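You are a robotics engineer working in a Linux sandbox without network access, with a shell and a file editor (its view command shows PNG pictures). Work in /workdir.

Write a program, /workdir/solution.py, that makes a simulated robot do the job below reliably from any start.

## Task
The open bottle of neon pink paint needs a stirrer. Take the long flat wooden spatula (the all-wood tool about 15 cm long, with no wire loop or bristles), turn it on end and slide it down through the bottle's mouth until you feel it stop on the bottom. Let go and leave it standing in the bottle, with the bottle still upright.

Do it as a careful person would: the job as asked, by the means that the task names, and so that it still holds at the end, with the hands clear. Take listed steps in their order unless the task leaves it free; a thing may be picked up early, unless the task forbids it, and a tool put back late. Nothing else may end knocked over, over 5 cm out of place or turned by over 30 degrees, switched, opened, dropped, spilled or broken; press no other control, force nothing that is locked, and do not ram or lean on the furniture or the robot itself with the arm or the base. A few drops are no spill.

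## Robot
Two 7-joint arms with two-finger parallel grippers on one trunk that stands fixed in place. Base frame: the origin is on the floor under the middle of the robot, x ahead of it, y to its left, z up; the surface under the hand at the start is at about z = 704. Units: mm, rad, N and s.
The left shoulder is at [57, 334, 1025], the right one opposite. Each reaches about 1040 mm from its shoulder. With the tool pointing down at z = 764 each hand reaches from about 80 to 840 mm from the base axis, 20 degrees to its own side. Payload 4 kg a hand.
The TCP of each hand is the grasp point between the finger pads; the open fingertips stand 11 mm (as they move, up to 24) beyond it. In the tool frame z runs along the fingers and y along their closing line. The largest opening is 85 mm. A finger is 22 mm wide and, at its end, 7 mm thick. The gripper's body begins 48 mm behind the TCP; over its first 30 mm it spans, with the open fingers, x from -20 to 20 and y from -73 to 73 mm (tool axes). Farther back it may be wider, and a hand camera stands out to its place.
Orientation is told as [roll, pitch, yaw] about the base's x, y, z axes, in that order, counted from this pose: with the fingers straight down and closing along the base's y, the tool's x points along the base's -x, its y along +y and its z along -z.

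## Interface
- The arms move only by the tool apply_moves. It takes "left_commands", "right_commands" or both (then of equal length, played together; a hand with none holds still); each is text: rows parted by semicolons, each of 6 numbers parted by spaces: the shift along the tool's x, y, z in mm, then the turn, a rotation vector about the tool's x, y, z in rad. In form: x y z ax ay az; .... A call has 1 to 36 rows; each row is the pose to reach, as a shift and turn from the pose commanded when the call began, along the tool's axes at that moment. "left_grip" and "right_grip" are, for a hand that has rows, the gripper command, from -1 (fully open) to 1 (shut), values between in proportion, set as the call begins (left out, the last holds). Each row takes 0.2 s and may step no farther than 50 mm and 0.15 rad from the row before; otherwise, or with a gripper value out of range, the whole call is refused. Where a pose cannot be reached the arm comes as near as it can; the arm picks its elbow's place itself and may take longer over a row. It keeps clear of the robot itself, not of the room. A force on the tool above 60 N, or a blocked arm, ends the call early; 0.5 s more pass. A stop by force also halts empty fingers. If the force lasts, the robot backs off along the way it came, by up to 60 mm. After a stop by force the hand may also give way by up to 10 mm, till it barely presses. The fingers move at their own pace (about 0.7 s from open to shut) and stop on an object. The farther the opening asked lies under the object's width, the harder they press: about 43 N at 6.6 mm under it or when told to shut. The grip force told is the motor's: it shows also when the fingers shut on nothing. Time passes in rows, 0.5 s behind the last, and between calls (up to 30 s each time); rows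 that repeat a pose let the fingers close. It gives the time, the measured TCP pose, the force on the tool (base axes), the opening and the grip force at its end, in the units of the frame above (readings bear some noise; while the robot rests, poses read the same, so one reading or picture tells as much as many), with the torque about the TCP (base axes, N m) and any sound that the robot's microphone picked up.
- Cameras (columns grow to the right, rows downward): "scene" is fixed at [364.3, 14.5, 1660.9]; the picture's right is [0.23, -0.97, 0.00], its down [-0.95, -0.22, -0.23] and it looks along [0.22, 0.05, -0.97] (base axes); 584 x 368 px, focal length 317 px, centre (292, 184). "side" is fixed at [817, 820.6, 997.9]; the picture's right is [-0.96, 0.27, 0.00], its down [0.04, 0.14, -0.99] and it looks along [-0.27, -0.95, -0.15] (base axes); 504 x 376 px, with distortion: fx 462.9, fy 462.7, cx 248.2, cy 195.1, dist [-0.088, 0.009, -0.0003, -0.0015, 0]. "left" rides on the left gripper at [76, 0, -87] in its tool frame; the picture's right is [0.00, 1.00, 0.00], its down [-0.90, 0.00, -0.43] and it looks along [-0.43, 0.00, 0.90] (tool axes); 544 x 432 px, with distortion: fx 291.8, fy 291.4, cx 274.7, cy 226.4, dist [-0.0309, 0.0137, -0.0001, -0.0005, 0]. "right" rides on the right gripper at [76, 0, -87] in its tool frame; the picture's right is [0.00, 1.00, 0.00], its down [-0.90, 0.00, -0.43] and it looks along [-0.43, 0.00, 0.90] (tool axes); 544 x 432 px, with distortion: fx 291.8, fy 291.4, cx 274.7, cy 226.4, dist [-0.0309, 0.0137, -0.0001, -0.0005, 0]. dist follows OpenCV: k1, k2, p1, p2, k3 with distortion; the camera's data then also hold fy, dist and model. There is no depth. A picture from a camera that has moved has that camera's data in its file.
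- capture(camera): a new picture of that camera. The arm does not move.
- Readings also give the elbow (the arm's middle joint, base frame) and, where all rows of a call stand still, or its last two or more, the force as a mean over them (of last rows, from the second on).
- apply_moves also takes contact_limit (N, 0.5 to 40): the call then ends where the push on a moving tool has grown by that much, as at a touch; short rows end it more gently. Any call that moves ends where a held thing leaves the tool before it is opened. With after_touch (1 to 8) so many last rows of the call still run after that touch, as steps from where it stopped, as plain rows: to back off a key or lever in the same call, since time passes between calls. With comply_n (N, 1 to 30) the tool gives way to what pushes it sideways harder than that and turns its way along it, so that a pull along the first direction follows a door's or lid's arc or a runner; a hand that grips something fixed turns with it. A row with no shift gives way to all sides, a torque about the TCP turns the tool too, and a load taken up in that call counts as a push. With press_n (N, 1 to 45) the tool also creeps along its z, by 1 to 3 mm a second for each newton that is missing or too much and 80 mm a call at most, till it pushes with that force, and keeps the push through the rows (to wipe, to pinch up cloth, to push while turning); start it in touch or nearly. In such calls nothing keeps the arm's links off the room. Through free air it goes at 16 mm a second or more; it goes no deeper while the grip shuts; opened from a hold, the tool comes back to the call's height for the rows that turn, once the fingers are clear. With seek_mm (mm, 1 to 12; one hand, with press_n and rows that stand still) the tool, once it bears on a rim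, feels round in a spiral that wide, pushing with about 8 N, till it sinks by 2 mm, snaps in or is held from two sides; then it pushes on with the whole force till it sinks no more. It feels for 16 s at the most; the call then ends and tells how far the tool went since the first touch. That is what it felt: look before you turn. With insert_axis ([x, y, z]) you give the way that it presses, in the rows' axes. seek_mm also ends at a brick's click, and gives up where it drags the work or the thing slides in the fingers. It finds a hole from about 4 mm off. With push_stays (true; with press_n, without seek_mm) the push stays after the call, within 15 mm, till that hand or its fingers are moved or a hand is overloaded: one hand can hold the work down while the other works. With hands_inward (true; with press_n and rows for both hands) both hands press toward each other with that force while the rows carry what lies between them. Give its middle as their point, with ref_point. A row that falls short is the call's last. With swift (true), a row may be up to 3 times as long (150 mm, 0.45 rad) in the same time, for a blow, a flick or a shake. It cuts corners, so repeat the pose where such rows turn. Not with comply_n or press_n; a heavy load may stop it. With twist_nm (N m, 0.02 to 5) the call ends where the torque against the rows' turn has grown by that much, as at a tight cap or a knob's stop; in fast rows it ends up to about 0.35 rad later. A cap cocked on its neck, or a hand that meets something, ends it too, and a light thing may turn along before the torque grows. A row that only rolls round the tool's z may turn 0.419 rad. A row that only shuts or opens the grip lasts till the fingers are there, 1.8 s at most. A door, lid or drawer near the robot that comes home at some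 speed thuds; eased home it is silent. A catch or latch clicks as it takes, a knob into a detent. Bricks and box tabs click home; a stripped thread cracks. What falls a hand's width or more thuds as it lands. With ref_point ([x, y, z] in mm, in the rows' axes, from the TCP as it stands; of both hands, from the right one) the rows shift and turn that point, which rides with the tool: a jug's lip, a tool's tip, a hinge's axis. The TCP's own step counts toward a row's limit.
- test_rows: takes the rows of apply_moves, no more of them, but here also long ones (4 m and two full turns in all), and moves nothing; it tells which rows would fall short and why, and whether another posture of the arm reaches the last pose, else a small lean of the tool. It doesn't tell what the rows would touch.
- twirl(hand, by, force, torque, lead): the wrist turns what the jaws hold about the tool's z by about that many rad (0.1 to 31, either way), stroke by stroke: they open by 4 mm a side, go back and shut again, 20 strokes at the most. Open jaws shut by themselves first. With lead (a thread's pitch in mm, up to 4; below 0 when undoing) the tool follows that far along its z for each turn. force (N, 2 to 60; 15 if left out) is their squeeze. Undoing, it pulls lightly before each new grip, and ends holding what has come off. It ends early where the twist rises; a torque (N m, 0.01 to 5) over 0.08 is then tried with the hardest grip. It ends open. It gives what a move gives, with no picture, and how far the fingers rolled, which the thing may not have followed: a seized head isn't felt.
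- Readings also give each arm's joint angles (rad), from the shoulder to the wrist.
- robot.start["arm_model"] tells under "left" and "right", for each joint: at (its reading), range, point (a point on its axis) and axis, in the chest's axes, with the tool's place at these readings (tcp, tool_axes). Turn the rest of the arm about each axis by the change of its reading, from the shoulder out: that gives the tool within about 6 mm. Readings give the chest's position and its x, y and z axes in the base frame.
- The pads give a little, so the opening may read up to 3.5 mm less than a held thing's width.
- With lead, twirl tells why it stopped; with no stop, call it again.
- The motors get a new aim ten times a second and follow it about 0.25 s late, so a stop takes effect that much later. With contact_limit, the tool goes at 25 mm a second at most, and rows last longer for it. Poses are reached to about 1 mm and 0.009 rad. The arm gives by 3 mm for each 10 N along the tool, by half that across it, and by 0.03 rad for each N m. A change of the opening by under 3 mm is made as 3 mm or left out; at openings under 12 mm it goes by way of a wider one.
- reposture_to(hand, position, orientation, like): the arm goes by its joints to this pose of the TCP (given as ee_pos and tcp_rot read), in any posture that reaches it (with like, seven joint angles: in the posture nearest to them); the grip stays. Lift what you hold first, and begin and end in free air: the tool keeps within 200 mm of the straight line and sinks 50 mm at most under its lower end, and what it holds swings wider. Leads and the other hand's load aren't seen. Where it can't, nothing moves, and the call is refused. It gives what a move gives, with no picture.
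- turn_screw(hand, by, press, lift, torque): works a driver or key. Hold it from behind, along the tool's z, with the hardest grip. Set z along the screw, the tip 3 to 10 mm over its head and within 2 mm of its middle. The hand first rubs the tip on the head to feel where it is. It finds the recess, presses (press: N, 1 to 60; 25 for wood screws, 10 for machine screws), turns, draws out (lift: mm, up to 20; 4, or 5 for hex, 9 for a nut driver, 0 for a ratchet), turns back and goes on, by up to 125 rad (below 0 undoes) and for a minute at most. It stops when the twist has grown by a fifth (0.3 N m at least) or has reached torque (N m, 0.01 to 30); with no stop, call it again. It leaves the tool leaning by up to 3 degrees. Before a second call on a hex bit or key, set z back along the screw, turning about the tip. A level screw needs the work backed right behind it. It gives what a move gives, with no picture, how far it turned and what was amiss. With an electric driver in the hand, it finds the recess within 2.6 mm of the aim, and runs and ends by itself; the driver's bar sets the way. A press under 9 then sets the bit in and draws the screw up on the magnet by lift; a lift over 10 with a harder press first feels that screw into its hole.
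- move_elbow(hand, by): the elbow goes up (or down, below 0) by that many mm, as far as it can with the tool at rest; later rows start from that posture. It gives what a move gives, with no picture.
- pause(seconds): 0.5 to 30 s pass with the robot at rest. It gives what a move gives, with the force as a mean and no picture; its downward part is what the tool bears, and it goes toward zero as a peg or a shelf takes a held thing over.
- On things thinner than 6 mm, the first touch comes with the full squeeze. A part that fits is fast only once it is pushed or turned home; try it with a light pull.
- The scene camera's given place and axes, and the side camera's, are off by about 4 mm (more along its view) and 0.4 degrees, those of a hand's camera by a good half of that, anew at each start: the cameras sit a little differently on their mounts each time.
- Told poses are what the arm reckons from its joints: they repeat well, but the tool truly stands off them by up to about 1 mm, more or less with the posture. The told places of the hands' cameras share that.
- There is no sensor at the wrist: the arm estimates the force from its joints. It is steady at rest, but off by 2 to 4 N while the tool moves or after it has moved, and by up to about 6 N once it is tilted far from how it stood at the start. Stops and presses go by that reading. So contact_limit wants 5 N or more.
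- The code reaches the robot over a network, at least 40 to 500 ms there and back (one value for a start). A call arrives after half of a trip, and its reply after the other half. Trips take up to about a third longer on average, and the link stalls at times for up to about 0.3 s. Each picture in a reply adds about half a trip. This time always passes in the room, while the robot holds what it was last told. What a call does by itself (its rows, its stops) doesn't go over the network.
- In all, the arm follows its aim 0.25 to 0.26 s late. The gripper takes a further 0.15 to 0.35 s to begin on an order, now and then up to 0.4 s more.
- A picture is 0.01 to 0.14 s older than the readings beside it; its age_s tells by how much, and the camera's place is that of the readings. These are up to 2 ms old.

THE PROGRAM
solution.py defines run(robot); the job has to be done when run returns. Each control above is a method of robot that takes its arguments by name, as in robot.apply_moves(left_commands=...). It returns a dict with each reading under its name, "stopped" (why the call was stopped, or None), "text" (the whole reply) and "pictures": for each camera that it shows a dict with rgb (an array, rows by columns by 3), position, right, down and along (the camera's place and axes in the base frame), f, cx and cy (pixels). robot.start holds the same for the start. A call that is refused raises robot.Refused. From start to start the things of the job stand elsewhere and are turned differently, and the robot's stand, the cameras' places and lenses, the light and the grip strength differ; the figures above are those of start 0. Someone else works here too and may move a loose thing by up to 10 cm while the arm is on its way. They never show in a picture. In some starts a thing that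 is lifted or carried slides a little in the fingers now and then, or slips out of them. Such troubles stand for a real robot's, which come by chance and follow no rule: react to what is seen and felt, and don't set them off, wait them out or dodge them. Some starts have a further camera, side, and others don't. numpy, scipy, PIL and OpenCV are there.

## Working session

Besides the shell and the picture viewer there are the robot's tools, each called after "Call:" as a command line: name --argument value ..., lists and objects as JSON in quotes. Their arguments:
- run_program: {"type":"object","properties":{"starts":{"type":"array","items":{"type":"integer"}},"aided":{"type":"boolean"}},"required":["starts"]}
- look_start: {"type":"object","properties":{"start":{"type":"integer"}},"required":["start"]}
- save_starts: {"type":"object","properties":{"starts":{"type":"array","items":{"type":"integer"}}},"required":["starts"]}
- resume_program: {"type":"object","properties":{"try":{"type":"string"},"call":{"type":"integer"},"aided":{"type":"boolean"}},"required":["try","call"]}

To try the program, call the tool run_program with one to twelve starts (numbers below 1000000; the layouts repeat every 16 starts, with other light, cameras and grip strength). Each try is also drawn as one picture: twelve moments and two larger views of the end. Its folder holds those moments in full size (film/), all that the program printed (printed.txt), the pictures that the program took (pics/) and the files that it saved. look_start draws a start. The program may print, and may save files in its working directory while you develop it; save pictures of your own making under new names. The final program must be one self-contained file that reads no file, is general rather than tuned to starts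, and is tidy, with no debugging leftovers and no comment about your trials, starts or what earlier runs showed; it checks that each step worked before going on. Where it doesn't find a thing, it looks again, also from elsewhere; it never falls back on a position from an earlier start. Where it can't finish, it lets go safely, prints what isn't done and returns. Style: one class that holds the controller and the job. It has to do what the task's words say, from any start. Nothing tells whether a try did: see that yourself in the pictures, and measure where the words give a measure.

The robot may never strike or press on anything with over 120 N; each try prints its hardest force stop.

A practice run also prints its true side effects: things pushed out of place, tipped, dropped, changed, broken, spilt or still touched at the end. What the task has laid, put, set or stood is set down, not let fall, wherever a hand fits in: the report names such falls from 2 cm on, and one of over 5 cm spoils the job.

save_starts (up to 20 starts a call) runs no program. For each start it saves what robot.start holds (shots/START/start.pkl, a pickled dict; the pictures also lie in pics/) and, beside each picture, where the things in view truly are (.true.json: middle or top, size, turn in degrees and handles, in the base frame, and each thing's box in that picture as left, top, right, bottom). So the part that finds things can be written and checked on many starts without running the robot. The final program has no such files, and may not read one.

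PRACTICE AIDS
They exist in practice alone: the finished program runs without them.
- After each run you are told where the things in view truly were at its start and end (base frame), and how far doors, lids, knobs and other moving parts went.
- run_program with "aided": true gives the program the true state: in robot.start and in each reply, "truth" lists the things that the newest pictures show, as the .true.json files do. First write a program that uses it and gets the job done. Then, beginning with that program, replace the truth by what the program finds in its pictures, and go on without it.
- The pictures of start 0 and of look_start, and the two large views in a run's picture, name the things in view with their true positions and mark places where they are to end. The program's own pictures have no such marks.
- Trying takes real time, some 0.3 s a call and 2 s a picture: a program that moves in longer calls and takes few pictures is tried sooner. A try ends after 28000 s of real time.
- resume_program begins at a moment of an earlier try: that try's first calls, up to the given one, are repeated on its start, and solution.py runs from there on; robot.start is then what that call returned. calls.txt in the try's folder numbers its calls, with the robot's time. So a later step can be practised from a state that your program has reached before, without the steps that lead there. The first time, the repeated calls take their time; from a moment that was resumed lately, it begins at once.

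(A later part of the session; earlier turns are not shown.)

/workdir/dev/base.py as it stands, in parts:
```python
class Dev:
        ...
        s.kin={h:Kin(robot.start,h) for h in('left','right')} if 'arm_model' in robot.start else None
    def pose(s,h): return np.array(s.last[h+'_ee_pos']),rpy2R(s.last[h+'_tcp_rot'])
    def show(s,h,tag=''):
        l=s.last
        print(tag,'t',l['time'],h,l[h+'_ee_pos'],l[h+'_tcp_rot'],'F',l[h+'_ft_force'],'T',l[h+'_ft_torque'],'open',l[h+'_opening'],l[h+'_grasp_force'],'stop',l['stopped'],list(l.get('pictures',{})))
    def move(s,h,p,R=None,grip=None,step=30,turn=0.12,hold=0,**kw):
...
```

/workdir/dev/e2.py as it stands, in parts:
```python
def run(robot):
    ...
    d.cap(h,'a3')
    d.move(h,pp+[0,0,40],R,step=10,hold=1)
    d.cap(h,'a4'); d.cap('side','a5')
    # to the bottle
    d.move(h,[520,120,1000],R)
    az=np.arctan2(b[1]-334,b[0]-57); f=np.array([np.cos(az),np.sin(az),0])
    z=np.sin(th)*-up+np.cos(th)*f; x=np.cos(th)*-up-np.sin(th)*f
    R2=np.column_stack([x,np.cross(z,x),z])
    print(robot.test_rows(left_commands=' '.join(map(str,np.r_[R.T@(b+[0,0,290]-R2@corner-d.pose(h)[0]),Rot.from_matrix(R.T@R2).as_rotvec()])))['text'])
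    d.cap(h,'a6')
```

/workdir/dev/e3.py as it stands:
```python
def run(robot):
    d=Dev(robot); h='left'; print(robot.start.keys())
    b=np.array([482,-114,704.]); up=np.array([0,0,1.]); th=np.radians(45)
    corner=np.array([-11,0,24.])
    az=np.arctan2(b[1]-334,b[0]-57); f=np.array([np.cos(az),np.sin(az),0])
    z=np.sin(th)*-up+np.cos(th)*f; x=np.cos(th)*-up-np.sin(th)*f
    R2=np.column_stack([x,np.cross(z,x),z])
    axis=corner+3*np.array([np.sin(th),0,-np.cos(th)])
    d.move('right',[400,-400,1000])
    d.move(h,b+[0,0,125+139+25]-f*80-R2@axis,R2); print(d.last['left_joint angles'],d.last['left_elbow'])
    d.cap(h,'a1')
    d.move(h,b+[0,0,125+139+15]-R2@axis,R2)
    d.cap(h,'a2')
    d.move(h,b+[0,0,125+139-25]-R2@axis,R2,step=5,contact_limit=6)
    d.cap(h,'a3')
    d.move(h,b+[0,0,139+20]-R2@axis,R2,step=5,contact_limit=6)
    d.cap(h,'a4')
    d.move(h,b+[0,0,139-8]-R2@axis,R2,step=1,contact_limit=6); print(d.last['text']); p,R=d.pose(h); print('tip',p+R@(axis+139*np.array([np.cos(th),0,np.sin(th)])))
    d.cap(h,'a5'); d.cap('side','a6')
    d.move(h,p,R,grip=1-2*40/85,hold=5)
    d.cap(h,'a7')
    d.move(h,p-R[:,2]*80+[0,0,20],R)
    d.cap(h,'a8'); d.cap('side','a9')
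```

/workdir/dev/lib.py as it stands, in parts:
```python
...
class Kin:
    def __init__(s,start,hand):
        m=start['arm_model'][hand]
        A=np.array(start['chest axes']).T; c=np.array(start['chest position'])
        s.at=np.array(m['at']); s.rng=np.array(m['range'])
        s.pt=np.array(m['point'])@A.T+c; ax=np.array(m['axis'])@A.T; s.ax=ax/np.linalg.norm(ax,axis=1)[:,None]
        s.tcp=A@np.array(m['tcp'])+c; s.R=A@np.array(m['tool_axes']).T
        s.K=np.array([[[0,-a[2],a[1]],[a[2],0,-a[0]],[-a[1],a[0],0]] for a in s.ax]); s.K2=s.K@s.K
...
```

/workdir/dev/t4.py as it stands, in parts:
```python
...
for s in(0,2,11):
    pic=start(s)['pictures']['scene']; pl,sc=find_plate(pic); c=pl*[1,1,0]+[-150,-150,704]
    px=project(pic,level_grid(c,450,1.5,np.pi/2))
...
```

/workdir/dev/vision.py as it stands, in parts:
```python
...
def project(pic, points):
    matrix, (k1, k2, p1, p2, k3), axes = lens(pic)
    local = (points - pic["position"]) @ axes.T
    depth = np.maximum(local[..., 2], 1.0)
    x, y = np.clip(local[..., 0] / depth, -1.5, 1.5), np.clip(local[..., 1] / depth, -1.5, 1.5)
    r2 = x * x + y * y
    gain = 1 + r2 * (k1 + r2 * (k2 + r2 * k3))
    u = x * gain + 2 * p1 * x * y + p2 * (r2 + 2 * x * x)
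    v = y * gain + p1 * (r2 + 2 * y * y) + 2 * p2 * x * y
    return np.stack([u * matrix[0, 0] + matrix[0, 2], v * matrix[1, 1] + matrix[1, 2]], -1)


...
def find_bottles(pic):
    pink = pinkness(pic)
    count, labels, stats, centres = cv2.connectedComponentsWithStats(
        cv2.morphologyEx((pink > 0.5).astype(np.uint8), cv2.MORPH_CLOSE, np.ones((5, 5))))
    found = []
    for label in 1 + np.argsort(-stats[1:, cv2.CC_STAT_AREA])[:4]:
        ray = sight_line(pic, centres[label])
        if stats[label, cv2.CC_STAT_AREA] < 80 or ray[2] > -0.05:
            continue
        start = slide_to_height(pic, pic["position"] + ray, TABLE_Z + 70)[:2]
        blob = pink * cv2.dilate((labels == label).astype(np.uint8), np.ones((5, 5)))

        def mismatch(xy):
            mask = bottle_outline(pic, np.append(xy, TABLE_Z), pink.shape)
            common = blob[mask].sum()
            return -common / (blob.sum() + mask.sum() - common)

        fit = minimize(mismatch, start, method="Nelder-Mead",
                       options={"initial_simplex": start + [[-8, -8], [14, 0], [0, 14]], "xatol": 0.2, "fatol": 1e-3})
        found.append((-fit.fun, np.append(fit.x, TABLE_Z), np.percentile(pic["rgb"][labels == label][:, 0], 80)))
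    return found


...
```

View /workdir/dev/t.png

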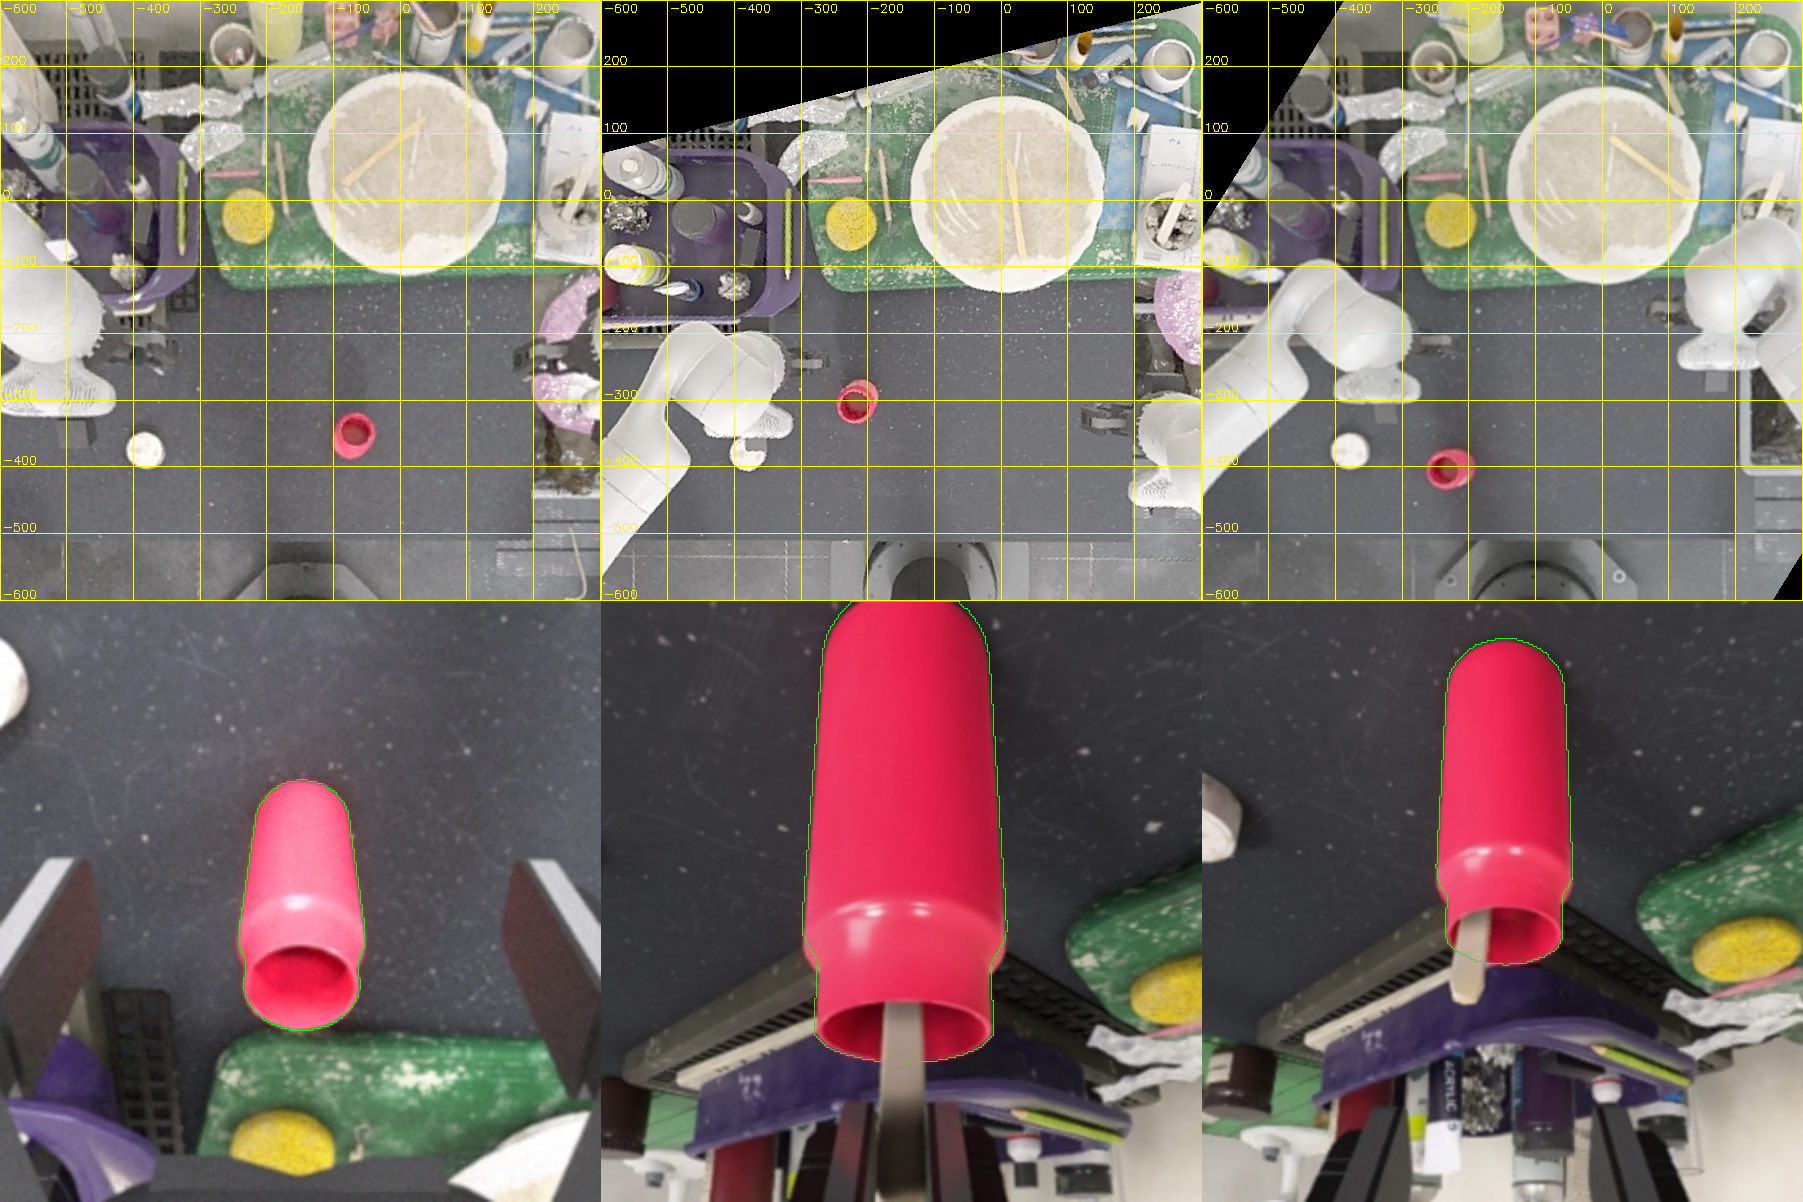

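```bash
cd /workdir; cat > solution.py <<'E'
"""Stand the wooden spatula in the open bottle of neon pink paint.

The hand leans along the spatula and pinches the very end of its handle, since only that end stays
above the bottle's rim. If the handle is out of reach, the spatula is first taken by its blade and
laid on the table the other way round. Lengths are in mm, angles in rad, poses 4 x 4 matrices of the TCP.
"""
from collections import namedtuple

import cv2
import numpy as np
from scipy.ndimage import map_coordinates
from scipy.optimize import minimize
from scipy.spatial.transform import Rotation

UP = np.array([0.0, 0.0, 1.0])
HANDS = ("left", "right")

# The things: the bottle's profile as (height, radius), the spatula's as (distance from the butt, half width).
TABLE_Z = 704.0
PLATE_HEIGHT, PLATE_RADIUS = 76.0, 140.0
BOTTLE_HEIGHT, BOTTLE_FLOOR = 125.0, 3.0
BOTTLE_BODY = [(0.0, 24.0), (3.0, 26.0), (98.0, 26.0), (106.0, 21.5)]
BOTTLE_NECK = [(106.0, 21.5), (BOTTLE_HEIGHT, 21.5)]
LENGTH, THICKNESS = 150.0, 6.0
HALF_WIDTHS = [(1.5, 1.8), (2.5, 3.3), (3.5, 4.2), (8.5, 5.9), (13.5, 6.3), (45.5, 5.2), (81.5, 4.9), (101.5, 6.2),
               (119.5, 6.9), (125.5, 6.7), (136.5, 5.3), (141.5, 3.3), (148.0, 0.3)]

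# The hand, in tool axes: the fingertips' lower corner, and balls (x, y, z, radius) that cover hand and wrist.
CORNER = np.array([-11.0, 0.0, 23.5])
WRIST_DEPTH, WRIST_REACH = 310.0, (300.0, 722.0)
HAND_BALLS = np.array([[0, 25, -5, 15], [0, -25, -5, 15], [0, 48, -50, 22], [0, -48, -50, 22], [0, 0, -90, 40],
                       [-42, 0, -102, 25], [80, 0, -95, 28], [60, 25, -165, 30], [60, -25, -165, 30],
                       [0, 0, -160, 47], [0, 0, -235, 47], [0, 0, -310, 58]], float)
BALL_UNDERSIDE = np.array([[0, 0, -1.0]] + [[np.cos(a) * c, np.sin(a) * c, -s] for c, s in ((0.71, 0.71), (1, 0))
                                            for a in np.arange(8) * np.pi / 4])
FULL_OPENING, PICK_OPENING = 85.0, 36.0
HANDLE_HOLD = 10.5
TOUCH_FORCE = 6.0

Spatula = namedtuple("Spatula", "centre axis")
Grasp = namedtuple("Grasp", "hand by_handle hold lean pose")


def unit(v):
    return v / np.linalg.norm(v, axis=-1, keepdims=True)


def level(heading):
    return np.array([np.cos(heading), np.sin(heading), 0.0])


def heading_of(v):
    return np.arctan2(v[1], v[0])


def wrap(angle):
    return (angle + np.pi) % (2 * np.pi) - np.pi


def matrix(axes, origin):
    pose = np.eye(4)
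    pose[:3, :3], pose[:3, 3] = axes, origin
    return pose


def hand_pose(point, heading, lean, ref=CORNER):
    """The pose that puts the tool's point ref on point, the fingers leaning from straight down toward heading."""
    x = np.cos(lean) * level(heading) + np.sin(lean) * UP
    z = np.sin(lean) * level(heading) - np.cos(lean) * UP
    axes = np.column_stack([x, np.cross(z, x), z])
    return matrix(axes, point - axes @ ref)


def carried(pose, points):
    return points @ pose[:3, :3].T + pose[:3, 3]


def shifted(pose, by):
    return matrix(pose[:3, :3], pose[:3, 3] + by)


def backed(pose, distance):
    return shifted(pose, -distance * pose[:3, 2])


def between(start, end, step, turn, long_way=False):
    """Poses from start to end: the TCP goes straight, its z axis swings the short way and it rolls either way."""
    swing = Rotation.align_vectors([end[:3, 2]], [start[:3, 2]])[0]
    rest = (swing.as_matrix() @ start[:3, :3]).T @ end[:3, :3]
    roll = np.arctan2(rest[1, 0], rest[0, 0])
    if long_way:
        roll -= np.copysign(2 * np.pi, roll)
    shift = end[:3, 3] - start[:3, 3]
    count = int(np.ceil(max(np.linalg.norm(shift) / step, np.hypot(roll, swing.magnitude()) / turn, 1)))
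    shares = np.arange(1, count + 1)[:, None] / count
    axes = (Rotation.from_rotvec(shares * swing.as_rotvec()).as_matrix() @ start[:3, :3]
            @ Rotation.from_rotvec(shares * roll * UP).as_matrix())
    return [matrix(a, start[:3, 3] + share * shift) for a, share in zip(axes, shares)]


def lens(pic):
    inner = np.array([[pic["f"], 0, pic["cx"]], [0, pic.get("fy", pic["f"]), pic["cy"]], [0, 0, 1.0]])
    return inner, np.array(pic.get("dist", np.zeros(5)), float), np.array([pic["right"], pic["down"], pic["along"]])


def project(pic, points):
    inner, (k1, k2, p1, p2, k3), axes = lens(pic)
    local = (points - pic["position"]) @ axes.T
    depth = np.maximum(local[..., 2], 1.0)
    x, y = np.clip(local[..., 0] / depth, -1.5, 1.5), np.clip(local[..., 1] / depth, -1.5, 1.5)
    r2 = x * x + y * y
    gain = 1 + r2 * (k1 + r2 * (k2 + r2 * k3))
    u = x * gain + 2 * p1 * x * y + p2 * (r2 + 2 * x * x)
    v = y * gain + p1 * (r2 + 2 * y * y) + 2 * p2 * x * y
    return np.stack([u * inner[0, 0] + inner[0, 2], v * inner[1, 1] + inner[1, 2]], -1)


def sight_line(pic, pixel):
    inner, dist, axes = lens(pic)
    x, y = cv2.undistortPoints(np.array([[pixel]], float), inner, dist).ravel()
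    return np.array([x, y, 1.0]) @ axes


def at_height(pic, point, z):
    """Where the line of sight through point meets the height z."""
    ray = point - pic["position"]
    return pic["position"] + ray * (z - pic["position"][2]) / ray[2]


def sample(pic, image, points, outside=0.0):
    pixels = project(pic, points)
    return map_coordinates(image, [pixels[..., 1], pixels[..., 0]], order=1, cval=outside)


def level_grid(centre, reach, pitch, heading=0.0):
    steps = np.arange(-reach, reach + pitch / 2, pitch)
    return centre + steps[None, :, None] * level(heading) + steps[:, None, None] * level(heading + np.pi / 2)


def climb(score, start, steps):
    """The nearest maximum of score, and its place."""
    start = np.array(start, float)
    options = {"initial_simplex": np.vstack([start, start + np.diag(steps)]), "xatol": 0.05, "fatol": 1e-4}
    fit = minimize(lambda x: -score(x), start, method="Nelder-Mead", options=options)
    return -fit.fun, fit.x


def channels(pic):
    """Red, green and blue, smoothed and balanced on the palest things in view."""
    rgb = cv2.GaussianBlur(pic["rgb"].astype(np.float32), (0, 0), 0.7)
    pixels = rgb[::3, ::3].reshape(-1, 3)
    pixels = pixels[pixels.max(1) < 250]
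    white = np.median(pixels[pixels.min(1) >= np.percentile(pixels.min(1), 95)], axis=0)
    return cv2.split(rgb * np.clip(white.mean() / white, 0.9, 1.1))


def woodiness(pic):
    r, g, b = channels(pic)
    yellow = np.minimum(r, g) - b - np.maximum(g - r, 0) - np.maximum(r - 1.45 * g, 0)
    return np.maximum(yellow / (r + g + b + 60), 0.015)


def pinkness(pic):
    r, g, b = channels(pic)
    excess = r - g - 0.8 * np.maximum(g - b, 0) - 1.5 * np.maximum(b - 0.35 * r - 0.65 * g - 15, 0)
    return np.clip((excess / (r + 25) - 0.15) / 0.25, 0, 1)


def find_plate(pic):
    """The middle of the turntable's top: a pale disc with a clay-stained centre."""
    r, g, b = channels(pic)
    pale = np.float32((np.minimum(np.minimum(r, g), b) > 0.45 * np.percentile((r + g + b) / 3, 97)) & (g - r < 0.15 * g))
    stain = woodiness(pic) * pale
    pitch = 5.0
    grid = level_grid(np.array([700.0, 0.0, TABLE_Z + PLATE_HEIGHT]), 600, pitch)
    seen = sample(pic, np.ones_like(r), grid)
    radius = np.hypot(*np.mgrid[-40:41, -40:41]) * pitch

    def mean(image, inner, outer):
        ring = np.float32((radius >= inner) & (radius < outer))
        return cv2.filter2D(sample(pic, image, grid), -1, ring) / (cv2.filter2D(seen, -1, ring) + 0.05 * ring.sum())

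    rim = PLATE_RADIUS
    score = (np.minimum(mean(pale, 0, rim), mean(pale, rim - 20, rim)) - mean(pale, rim, rim + 20)
             + 3 * (mean(stain, 0, 100) - mean(stain, rim - 12, rim)))
    return grid[np.unravel_index(np.argmax(score), score.shape)] if score.max() > 0.65 else None


def bottle_mask(pic, foot):
    mask = np.zeros(pic["rgb"].shape[:2], np.uint8)
    circle = np.array([level(a) for a in np.linspace(0, 2 * np.pi, 32, endpoint=False)])
    for part in (BOTTLE_BODY, BOTTLE_NECK):
        rings = np.vstack([foot + height * UP + radius * circle for height, radius in part])
        cv2.fillConvexPoly(mask, cv2.convexHull(np.int32(project(pic, rings) * 16)), 1, shift=4)
    return mask > 0


def find_bottle(pic):
    """The foot of the bright pink thing whose outline is that of the upright bottle."""
    pink, red = pinkness(pic), channels(pic)[0]
    solid = cv2.morphologyEx(np.uint8(pink > 0.5), cv2.MORPH_CLOSE, np.ones((3, 21)))
    _, labels, stats, centres = cv2.connectedComponentsWithStats(solid)
    found = [(0.7, None)]
    for label in 1 + np.argsort(-stats[1:, cv2.CC_STAT_AREA])[:4]:
        ray = sight_line(pic, centres[label])
        if stats[label, cv2.CC_STAT_AREA] < 80 or ray[2] > -0.05 or np.percentile(red[labels == label], 80) < 128:
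            continue
        blob = np.maximum(pink, cv2.erode(solid, np.ones((3, 3)))) * cv2.dilate(np.uint8(labels == label), np.ones((5, 5)))
        area = blob.sum()

        def overlap(xy):
            mask = bottle_mask(pic, np.append(xy, TABLE_Z))
            common = blob[mask].sum()
            return common / (area + np.count_nonzero(mask) - common)

        quality, xy = climb(overlap, at_height(pic, pic["position"] + ray, TABLE_Z + 85)[:2], [10, 10])
        found.append((quality, np.append(xy, TABLE_Z)))
    print("   bottle", [(round(float(q), 2), p) for q, p in found[1:]])  # DEBUG
    return max(found, key=lambda fit: fit[0])[1]


def spot_sticks(pic, centre, reach):
    """Wood-coloured streaks about as long as the spatula, on the level of centre, the clearest first."""
    wood = woodiness(pic)
    r, g, _ = channels(pic)
    warmth = (r - g) / (r + g + 1)
    found = []
    for heading in np.radians(np.arange(0, 180, 4)):
        grid = level_grid(centre, reach, 2.0, heading)
        view = cv2.blur(sample(pic, wood, grid), (3, 3))
        ridge = view - np.maximum(np.roll(view, 6, 0), np.roll(view, -6, 0))
        piece = cv2.blur(np.clip(ridge, -0.02, 0.06), (13, 1))
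        pieces = np.array([np.roll(piece, shift, 1) for shift in (-26, -13, 0, 13, 26)])
        beyond = np.maximum(np.roll(piece, 47, 1), np.roll(piece, -47, 1))
        score = 0.5 * (pieces.min(0) + pieces.mean(0)) - 0.3 * np.maximum(beyond, 0)
        for _ in range(3):
            row, col = np.unravel_index(np.argmax(score), score.shape)
            line = grid[row, col] + np.linspace(-55, 55, 23)[:, None] * level(heading)
            if score[row, col] > 0.015 and np.median(sample(pic, warmth, line)) > 0.012:
                found.append((score[row, col], Spatula(grid[row, col], level(heading))))
            score[max(row - 15, 0):row + 15, max(col - 40, 0):col + 40] = -1
    sticks = []
    for q, stick in sorted(found, key=lambda entry: -entry[0]):
        if all(np.linalg.norm(stick.centre - other.centre) > 50 for other in sticks):
            print("   stick", round(float(q), 3), stick.centre)  # DEBUG
            sticks.append(stick)
    return sticks


def spatula_edge():
    """Points on the spatula's outline, as (along, across) from its middle, and their outward normals."""
    knots = np.array(HALF_WIDTHS).T
    along = np.concatenate([np.arange(2, 11, 1.0), np.arange(11, 125, 4.0), np.arange(126, 147, 1.5)])
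    slope = np.interp(along + 0.5, *knots) - np.interp(along - 0.5, *knots)
    points = np.column_stack([along - LENGTH / 2, np.interp(along, *knots)])
    normals = unit(np.column_stack([-slope, np.ones_like(slope)]))
    butt = np.array([[knots[0, 0] - LENGTH / 2, side] for side in (-1.5, -0.5, 0.5, 1.5)])
    return np.vstack([points, points * [1, -1], butt]), np.vstack([normals, normals * [1, -1], [[-1, 0]] * 4])


EDGE_POINTS, EDGE_NORMALS = spatula_edge()


def edge_match(pic, wood, spatula, across, gap):
    """How well wood ends along the outline of this spatula, from -1 to 1; gap is the blur allowed."""
    plane = np.array([spatula.axis, across])
    inside, outside = (sample(pic, wood, spatula.centre + (EDGE_POINTS + side * gap * EDGE_NORMALS) @ plane)
                       for side in (-1, 1))
    return np.tanh((inside - outside) / 0.06).mean()


def fit_lying(pic, guess):
    """The match and the place of a spatula that lies flat near guess; its axis runs from handle to blade."""
    wood = woodiness(pic)
    fits = []
    for heading in heading_of(guess.axis) + np.array([0, np.pi]):
        def place(x):
            centre = guess.centre + x[0] * level(heading) + x[1] * level(heading + np.pi / 2)
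            axis = level(heading + x[3] / 100)
            return Spatula(at_height(pic, centre, centre[2] + x[2]), axis), np.cross(UP, axis)

        x = np.zeros(4)
        for gap in (3.0, 1.5):
            quality, x = climb(lambda x: edge_match(pic, wood, *place(x), gap), x, np.array([2, 1, 3, 1]) * gap)
        fits.append((quality, place(x)[0]))
    print("   lying", [(round(float(q), 3), s.centre, round(float(np.degrees(heading_of(s.axis))), 1)) for q, s in fits])  # DEBUG
    return max(fits, key=lambda fit: fit[0])


def held_spatula(grasp, pitch=0.0, yaw=0.0, aside=0.0):
    """The spatula in tool axes, pivoted by pitch and yaw about the pinch; also the direction of its width."""
    pinch = CORNER + THICKNESS / 2 * np.array([np.sin(grasp.lean), 0, -np.cos(grasp.lean)]) + [0, aside, 0]
    lean = grasp.lean + pitch
    out = unit(np.array([np.cos(lean), np.tan(yaw), np.sin(lean)]))
    across = np.cross([-np.sin(lean), 0, np.cos(lean)], out)
    return Spatula(pinch + (LENGTH / 2 - grasp.hold) * out, out if grasp.by_handle else -out), across


def fit_held(pic, pose, grasp):
    """The match, and the spatula in tool axes, as the hand's own camera sees it."""
    wood = woodiness(pic)

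    def match(x, gap):
        spatula, across = held_spatula(grasp, x[0] / 100, x[1] / 100, x[2])
        axes = pose[:3, :3]
        return edge_match(pic, wood, Spatula(carried(pose, spatula.centre), axes @ spatula.axis), axes @ across, gap)

    coarse = [(pitch, yaw, aside) for pitch in range(-16, 64, 4) for yaw in range(-12, 13, 3) for aside in (-3, 0, 3)]
    starts = sorted(coarse, key=lambda x: -match(x, 3.0))[:4]
    quality, x = max((climb(lambda x: match(x, 1.5), start, [3, 1.5, 1.5]) for start in starts), key=lambda fit: fit[0])
    print("   held", round(float(quality), 3), "pitch, yaw deg", np.degrees(x[:2] / 100), "aside", round(x[2], 1))  # DEBUG
    return quality, held_spatula(grasp, x[0] / 100, x[1] / 100, x[2])[0]


def fills_mouth(pic, foot):
    """Whether something that is not pink stands in the bottle's mouth."""
    grid = level_grid(np.zeros(3), 18, 1.0).reshape(-1, 3)
    mouth = foot + BOTTLE_HEIGHT * UP + grid[np.linalg.norm(grid, axis=1) < 18]
    share = np.mean(sample(pic, pinkness(pic), mouth, outside=1.0) < 0.6)
    print("   mouth", round(float(share), 3))  # DEBUG
    return share > 0.04


class StirrerJob:
    """Controls both arms and does the job. A step that fails raises RuntimeError, and the job starts over."""

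    def __init__(self, robot):
        self.robot = robot
        self.state = robot.start
        chest, chest_axes = np.array(self.state["chest position"]), np.array(self.state["chest axes"])
        self.shoulder = {hand: chest + self.state["arm_model"][hand]["point"][1] @ chest_axes for hand in HANDS}
        self.plate = self.bottle = self.overview = None
        self.grasp = self.held = None

    # Moving

    def pose(self, hand):
        axes = Rotation.from_euler("xyz", self.state[hand + "_tcp_rot"]).as_matrix() @ np.diag([-1.0, 1.0, -1.0])
        return matrix(axes, self.state[hand + "_ee_pos"])

    def rows(self, hand, poses):
        steps = np.linalg.inv(self.pose(hand)) @ np.array(poses)
        numbers = np.hstack([steps[:, :3, 3], Rotation.from_matrix(steps[:, :3, :3]).as_rotvec()])
        return {hand + "_commands": ";".join(" ".join(f"{value:.4f}" for value in row) for row in numbers)}

    def follow(self, hand, poses, **options):
        """Go through poses; returns why the arm stopped early, or None."""
        for first in range(0, len(poses), 36):
            self.state = self.robot.apply_moves(**self.rows(hand, poses[first:first + 36]), **options)
            s = self.state  # DEBUG
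            print("   t", s["time"], hand, "corner", carried(self.pose(hand), CORNER), "F", s[hand + "_ft_force"], "open", s[hand + "_opening"], s[hand + "_grasp_force"], "q", s[hand + "_joint angles"], s["stopped"] or "", s.get("sound", ""))  # DEBUG
            if self.state["stopped"]:
                print(s["text"].split("chest axes")[1].split("\n", 1)[-1])  # DEBUG
                return self.state["stopped"]
        return None

    def glide(self, hand, goal, step=25.0, **options):
        return self.follow(hand, between(self.pose(hand), goal, step, 0.08), **options)

    def arrive(self, hand, goal, path):
        stopped = self.follow(hand, path)
        if stopped or np.linalg.norm((self.pose(hand) - goal)[:3, 3]) > 8:
            raise RuntimeError(f"the {hand} arm did not get where it was sent ({stopped})")

    def move(self, hand, goal, step=25.0):
        self.arrive(hand, goal, between(self.pose(hand), goal, step, 0.08))

    def feel(self, hand, goal, step=1.0):
        """Creep toward goal; returns whether the hand touched something on the way."""
        return self.glide(hand, goal, step, contact_limit=TOUCH_FORCE) is not None

    def grip(self, hand, opening):
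        self.follow(hand, [self.pose(hand)] * 5, **{hand + "_grip": 1 - 2 * opening / FULL_OPENING})

    def skyline(self, points):
        """The height that things may reach under these points: the table is bare only in front of the turntable."""
        ahead, aside = np.moveaxis(points[..., :2] - self.plate[:2], -1, 0)
        away = np.hypot(ahead, aside)
        height = np.select(
            [np.linalg.norm(points[..., :2] - self.bottle[:2], axis=-1) < 45, away < PLATE_RADIUS + 8, ahead > 120,
             (np.abs(aside) > 350) & (ahead > -250), (np.abs(aside) > 175) & (ahead > -140), ahead > -140],
            [BOTTLE_HEIGHT + 8, PLATE_HEIGHT, 250, 220, 100, 25], 0)
        return TABLE_Z + height

    def clearance(self, poses, loaded=False):
        """The least room under the hand, and under what it holds, at these poses."""
        balls = HAND_BALLS
        if loaded:
            line = self.held.centre + np.linspace(-LENGTH / 2, LENGTH / 2, 7)[:, None] * self.held.axis
            balls = np.vstack([balls, np.column_stack([line, np.full(len(line), 8.0)])])
        centres = np.array([carried(pose, balls[:, :3]) for pose in poses])
        points = centres[:, :, None] + balls[:, 3, None, None] * BALL_UNDERSIDE
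        return np.min(points[..., 2] - self.skyline(points))

    def stretch(self, hand, pose):
        return np.linalg.norm(backed(pose, WRIST_DEPTH)[:3, 3] - self.shoulder[hand])

    def suits(self, hand, poses):
        """Whether these poses are within the arm's length and clear of the room."""
        return (all(WRIST_REACH[0] < self.stretch(hand, pose) < WRIST_REACH[1] for pose in poses)
                and self.clearance(poses) > 3)

    def reachable(self, hand, poses):
        picks = np.unique(np.linspace(0, len(poses) - 1, 36).round().astype(int))
        text = self.robot.test_rows(**self.rows(hand, [poses[i] for i in picks]))["text"]
        if "every row is in reach" not in text: print("   test", text[:400])  # DEBUG
        return "every row is in reach" in text

    def travel(self, hand, goal, then=()):
        """Go to goal over everything in between, by a way from which the poses in then can be reached, too."""
        start, loaded = self.pose(hand), self.held is not None and hand == self.grasp.hand
        onward = [pose for a, b in zip([goal, *then], then) for pose in between(a, b, 30, 0.1)]
        for long_way in (False, True):
            for height in TABLE_Z + np.arange(BOTTLE_HEIGHT + 60, 420, 40):
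                first, last = (shifted(pose, max(height - pose[2, 3], 0) * UP) for pose in (start, goal))
                across = between(first, last, 30, 0.1, long_way)
                if self.clearance(across, loaded) > 12:
                    path = between(start, first, 30, 0.1) + across + between(last, goal, 30, 0.1)
                    if self.reachable(hand, path + onward):
                        self.arrive(hand, goal, path)
                        return True
                    break
        return False

    def rest_pose(self, hand):
        return hand_pose(self.shoulder[hand] * [0, 1.3, 0] + [380, 0, TABLE_Z + 300], np.pi, 0.0)

    def park(self, hand):
        goal = self.rest_pose(hand)
        if np.allclose(self.pose(hand)[:3, 3], goal[:3, 3], atol=20):
            return
        if self.plate is None or self.bottle is None:
            self.move(hand, goal, 35)
        elif not self.travel(hand, goal):
            raise RuntimeError(f"the {hand} arm finds no way to its rest")

    # Looking

    def look(self, camera):
        return self.robot.capture(camera=camera)["pictures"][camera]

    def survey(self):
        """With the arms out of the way, find turntable and bottle; returns places where the spatula may lie."""
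        for hand in HANDS:
            self.park(hand)
        pic = self.overview = self.look("scene")
        self.plate = find_plate(pic) if self.plate is None else self.plate
        self.bottle = find_bottle(pic)
        if self.plate is None or self.bottle is None:
            raise RuntimeError("the turntable or the bottle is not to be seen")
        print("   plate", self.plate)  # DEBUG
        sticks = []
        for stick in spot_sticks(pic, self.plate + [-150, -50, THICKNESS], 450):
            on_plate = np.linalg.norm((stick.centre - self.plate)[:2]) < PLATE_RADIUS
            sticks.append(stick if on_plate else Spatula(at_height(pic, stick.centre, TABLE_Z + THICKNESS), stick.axis))
        return sticks

    def inspect(self, hand, guess):
        """The spatula lying near guess, as the hand's camera sees it, or None."""
        pic = self.look(hand)
        for stick in spot_sticks(pic, guess.centre, 200)[:2]:
            quality, spatula = fit_lying(pic, stick)
            if quality > 0.35 and TABLE_Z - 10 < spatula.centre[2] < self.plate[2] + 20:
                return spatula
        return None

    def check_hold(self):
        """Measure how the spatula sits in the fingers; returns the picture."""
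        hand = self.grasp.hand
        if not 5 < self.state[hand + "_opening"] < 18:
            raise RuntimeError("the spatula is not in the fingers")
        pic = self.look(hand)
        quality, held = fit_held(pic, self.pose(hand), self.grasp)
        if quality < 0.25:
            raise RuntimeError("the spatula is not to be seen in the fingers")
        self.held = held
        return pic

    # Picking up and laying down

    def grasps(self, spatula, hands=HANDS):
        """The ways to take the spatula, the best first."""
        options = []
        for by_handle, holds, leans in ((True, [HANDLE_HOLD], (50, 45, 55, 40, 35)),
                                        (False, [45, 28], (50, 45, 55, 40, 30, 20))):
            out = spatula.axis if by_handle else -spatula.axis
            for rank, (hold, lean) in enumerate((hold, np.radians(lean)) for hold in holds for lean in leans):
                point = spatula.centre - (LENGTH / 2 - hold) * out - (THICKNESS - 1) * UP
                pose = hand_pose(point, heading_of(out), lean)
                for hand in hands:
                    if self.suits(hand, [pose, shifted(pose, 30 * UP), backed(pose, 110)]):
                        cost = 100 * (not by_handle) + rank + max(self.stretch(hand, pose) - 600, 0) / 40
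                        options.append((cost, Grasp(hand, by_handle, hold, lean, pose)))
        return [grasp for _, grasp in sorted(options, key=lambda option: option[0])]

    def hover(self, spatula):
        """Bring a hand to where it looks along the spatula, ready to take it; returns that grasp."""
        for grasp in self.grasps(spatula)[:6]:
            self.park(HANDS[grasp.hand == "left"])
            if self.travel(grasp.hand, backed(grasp.pose, 110), then=[grasp.pose]):
                return grasp
        raise RuntimeError("no hand reaches the spatula")

    def pick(self, guess):
        """Take the spatula that is thought to lie at guess and lift it."""
        spatula = guess
        for _ in range(4):
            grasp = self.hover(spatula)
            hand = grasp.hand
            self.grip(hand, PICK_OPENING)
            spatula = self.inspect(hand, spatula)
            if spatula is None:
                raise RuntimeError("the spatula is not where it was thought to be")
            near = [g for g in self.grasps(spatula)[:4] if g.hand == hand and np.allclose(g.pose[:3, :3], grasp.pose[:3, :3], atol=0.3)
                    and np.allclose(g.pose[:3, 3], grasp.pose[:3, 3], atol=50)]
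            if not near:
                continue
            grasp = near[0]
            print("   grasp", grasp[:4])  # DEBUG
            self.move(hand, shifted(grasp.pose, 14 * UP), 15)
            spatula = self.inspect(hand, spatula)
            same = [g for g in self.grasps(spatula, [hand]) if g[:4] == grasp[:4]] if spatula else []
            if same and np.allclose(same[0].pose[:3, 3], grasp.pose[:3, 3], atol=10):
                return self.pinch(same[0])
            self.move(hand, backed(grasp.pose, 110))
            if spatula is None:
                break
        raise RuntimeError("the spatula does not stay in its place")

    def pinch(self, grasp):
        hand = grasp.hand
        self.move(hand, shifted(grasp.pose, 7 * UP))
        if not self.feel(hand, shifted(grasp.pose, -14 * UP)):
            raise RuntimeError("nothing is felt under the spatula")
        self.move(hand, shifted(self.pose(hand), 1.3 * UP))
        self.grip(hand, 0)
        self.grasp = grasp
        self.held = held_spatula(grasp)[0]
        self.move(hand, shifted(self.pose(hand), 30 * UP), 8)
        self.check_hold()

    def is_bare(self, spatula):
        """Whether the overview shows plain table all round this place."""
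        grid = level_grid(spatula.centre, LENGTH / 2 + 25, 5.0, heading_of(spatula.axis))[12:-12]
        brightest = cv2.blur(self.overview["rgb"].max(2).astype(np.float32), (3, 3))
        values = sample(self.overview, brightest, grid, outside=255.0)
        return np.median(values) < 140 and np.percentile(values, 99) < np.median(values) + 50

    def lay_down(self):
        """Lay the spatula on the bare table so that a hand can take its handle; returns its place."""
        hand, now = self.grasp.hand, self.pose(self.grasp.hand)
        out = self.held.axis if self.grasp.by_handle else -self.held.axis
        lean = np.arctan2(out[2], out[0])
        options = []
        for ahead in (-260, -320, -380):
            for aside in range(-240, 81, 64):
                centre = np.append(self.plate[:2] + [ahead, aside], TABLE_Z + THICKNESS - 1)
                for heading in np.radians(np.arange(0, 360, 20)):
                    pose = hand_pose(centre - 2 * UP, heading, lean, ref=self.held.centre)
                    spatula = Spatula(centre, unit((pose[:3, :3] @ self.held.axis) * [1, 1, 0]))
                    room = min(np.linalg.norm((centre + d * spatula.axis - self.bottle)[:2]) for d in (-120, -60, 0, 60, 120))
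                    if room > 80 and self.suits(hand, [pose, shifted(pose, 150 * UP), backed(pose, 110)]):
                        retake = hand_pose(centre - 65 * spatula.axis, heading_of(spatula.axis), np.radians(50))
                        stretch = max(self.stretch(hand, pose), min(self.stretch(other, retake) for other in HANDS))
                        cost = (abs(wrap(heading - heading_of(now[:3, :3] @ out))) + max(stretch - 620, 0) / 40
                                + max(160 - room, 0) / 60 + np.linalg.norm((pose - now)[:2, 3]) / 400)
                        options.append((cost, pose, spatula))
        for _, pose, spatula in sorted(options, key=lambda option: option[0])[:12]:
            if not (self.is_bare(spatula) and any(grasp.by_handle for grasp in self.grasps(spatula))):
                continue
            print("   lay", spatula)  # DEBUG
            if self.travel(hand, shifted(pose, 150 * UP), then=[pose]):
                self.check_hold()
                self.move(hand, shifted(pose, 12 * UP), 20)
                if not self.feel(hand, shifted(pose, -10 * UP)):
                    raise RuntimeError("the table is not felt under the spatula")
                self.let_go(PICK_OPENING)
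                return spatula
        raise RuntimeError("there is no place to lay the spatula down")

    def let_go(self, opening):
        hand = self.grasp.hand
        self.grip(hand, opening)
        self.grasp = self.held = None
        self.move(hand, shifted(self.pose(hand), 12 * UP), 6)
        self.move(hand, backed(self.pose(hand), 90), 15)

    # Inserting

    def upright_pose(self, heading, height, back=0.0):
        """The pose in which the spatula hangs plumb with its tip this high over the bottle's rim."""
        axis = self.held.axis
        pose = hand_pose(np.zeros(3), heading, np.arctan2(axis[2], axis[0]) - np.pi / 2,
                         ref=self.held.centre + LENGTH / 2 * axis)
        mouth = self.bottle + BOTTLE_HEIGHT * UP + (back - 2.0) * level(heading)
        return shifted(pose, mouth - height * pose[:3, :3] @ axis)

    def turn_on_end(self):
        """Carry the spatula to the bottle and hang it plumb beside the mouth; returns the hand's heading."""
        hand = self.grasp.hand
        home = heading_of(self.shoulder[hand] - self.bottle)
        for heading in home + np.radians([0, 25, -25, 50, -50, 80, -80, 110, -110]):
            view, above, deep = (self.upright_pose(heading, *place) for place in ((30, 60), (12,), (-BOTTLE_HEIGHT,)))
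            if (all(380 < self.stretch(hand, pose) < 700 for pose in (view, above, deep))
                    and self.clearance([view, above]) > 20 and self.travel(hand, view, then=[above, deep])):
                return heading
        raise RuntimeError("the hand finds no way to the bottle")

    def sight_bottle(self):
        """Measure spatula and bottle in one picture; returns how far the bottle is from where it was thought to be."""
        bottle = find_bottle(self.check_hold())
        if bottle is None:
            bottle = find_bottle(self.look("scene"))
            if bottle is None:
                raise RuntimeError("the bottle is not to be seen")
        moved, self.bottle = np.linalg.norm(bottle - self.bottle), bottle
        return moved

    def insert(self):
        hand = self.grasp.hand
        for _ in range(4):
            heading = self.turn_on_end()
            if self.sight_bottle() > 30:
                continue
            self.move(hand, self.upright_pose(heading, 12), 15)
            if self.sight_bottle() > 12:
                continue
            self.move(hand, self.upright_pose(heading, 8), 15)
            if self.feel(hand, self.upright_pose(heading, -22), 3) or self.sight_bottle() > 10:
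                self.move(hand, self.upright_pose(heading, 30), 10)
                continue
            depth = BOTTLE_HEIGHT - BOTTLE_FLOOR
            touched = (self.feel(hand, self.upright_pose(heading, 14 - depth), 5)
                       or self.feel(hand, self.upright_pose(heading, -14 - depth)))
            tip = carried(self.pose(hand), self.held.centre + LENGTH / 2 * self.held.axis)
            print("   tip", tip, touched)  # DEBUG
            self.check_hold_debug = self.look(hand)  # DEBUG
            if touched and tip[2] < TABLE_Z + BOTTLE_FLOOR + 12:
                self.let_go(22)
                pic = self.look(hand)
                self.bottle = find_bottle(pic)
                return self.bottle is not None and fills_mouth(pic, self.bottle)
            self.move(hand, self.upright_pose(heading, 30), 10)
        raise RuntimeError("the spatula does not go down to the bottom")

    # The job

    def run(self):
        np.set_printoptions(precision=1, suppress=True, linewidth=200)  # DEBUG
        guess = None
        for _ in range(4):
            try:
                self.pick(guess or self.survey()[0])
                guess = None
                if not self.grasp.by_handle:
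                    guess = self.lay_down()
                elif self.insert():
                    for hand in HANDS:
                        self.park(hand)
                    print("The spatula stands in the bottle.")
                    return
            except RuntimeError as trouble:
                print("Starting over:", trouble)
                for camera in ("scene", "side", *HANDS): self.look(camera)  # DEBUG
                return  # DEBUG
        print("Not done.")


def run(robot):
    StirrerJob(robot).run()
E
python3 -c "import solution"
```

```text
(no output)
```

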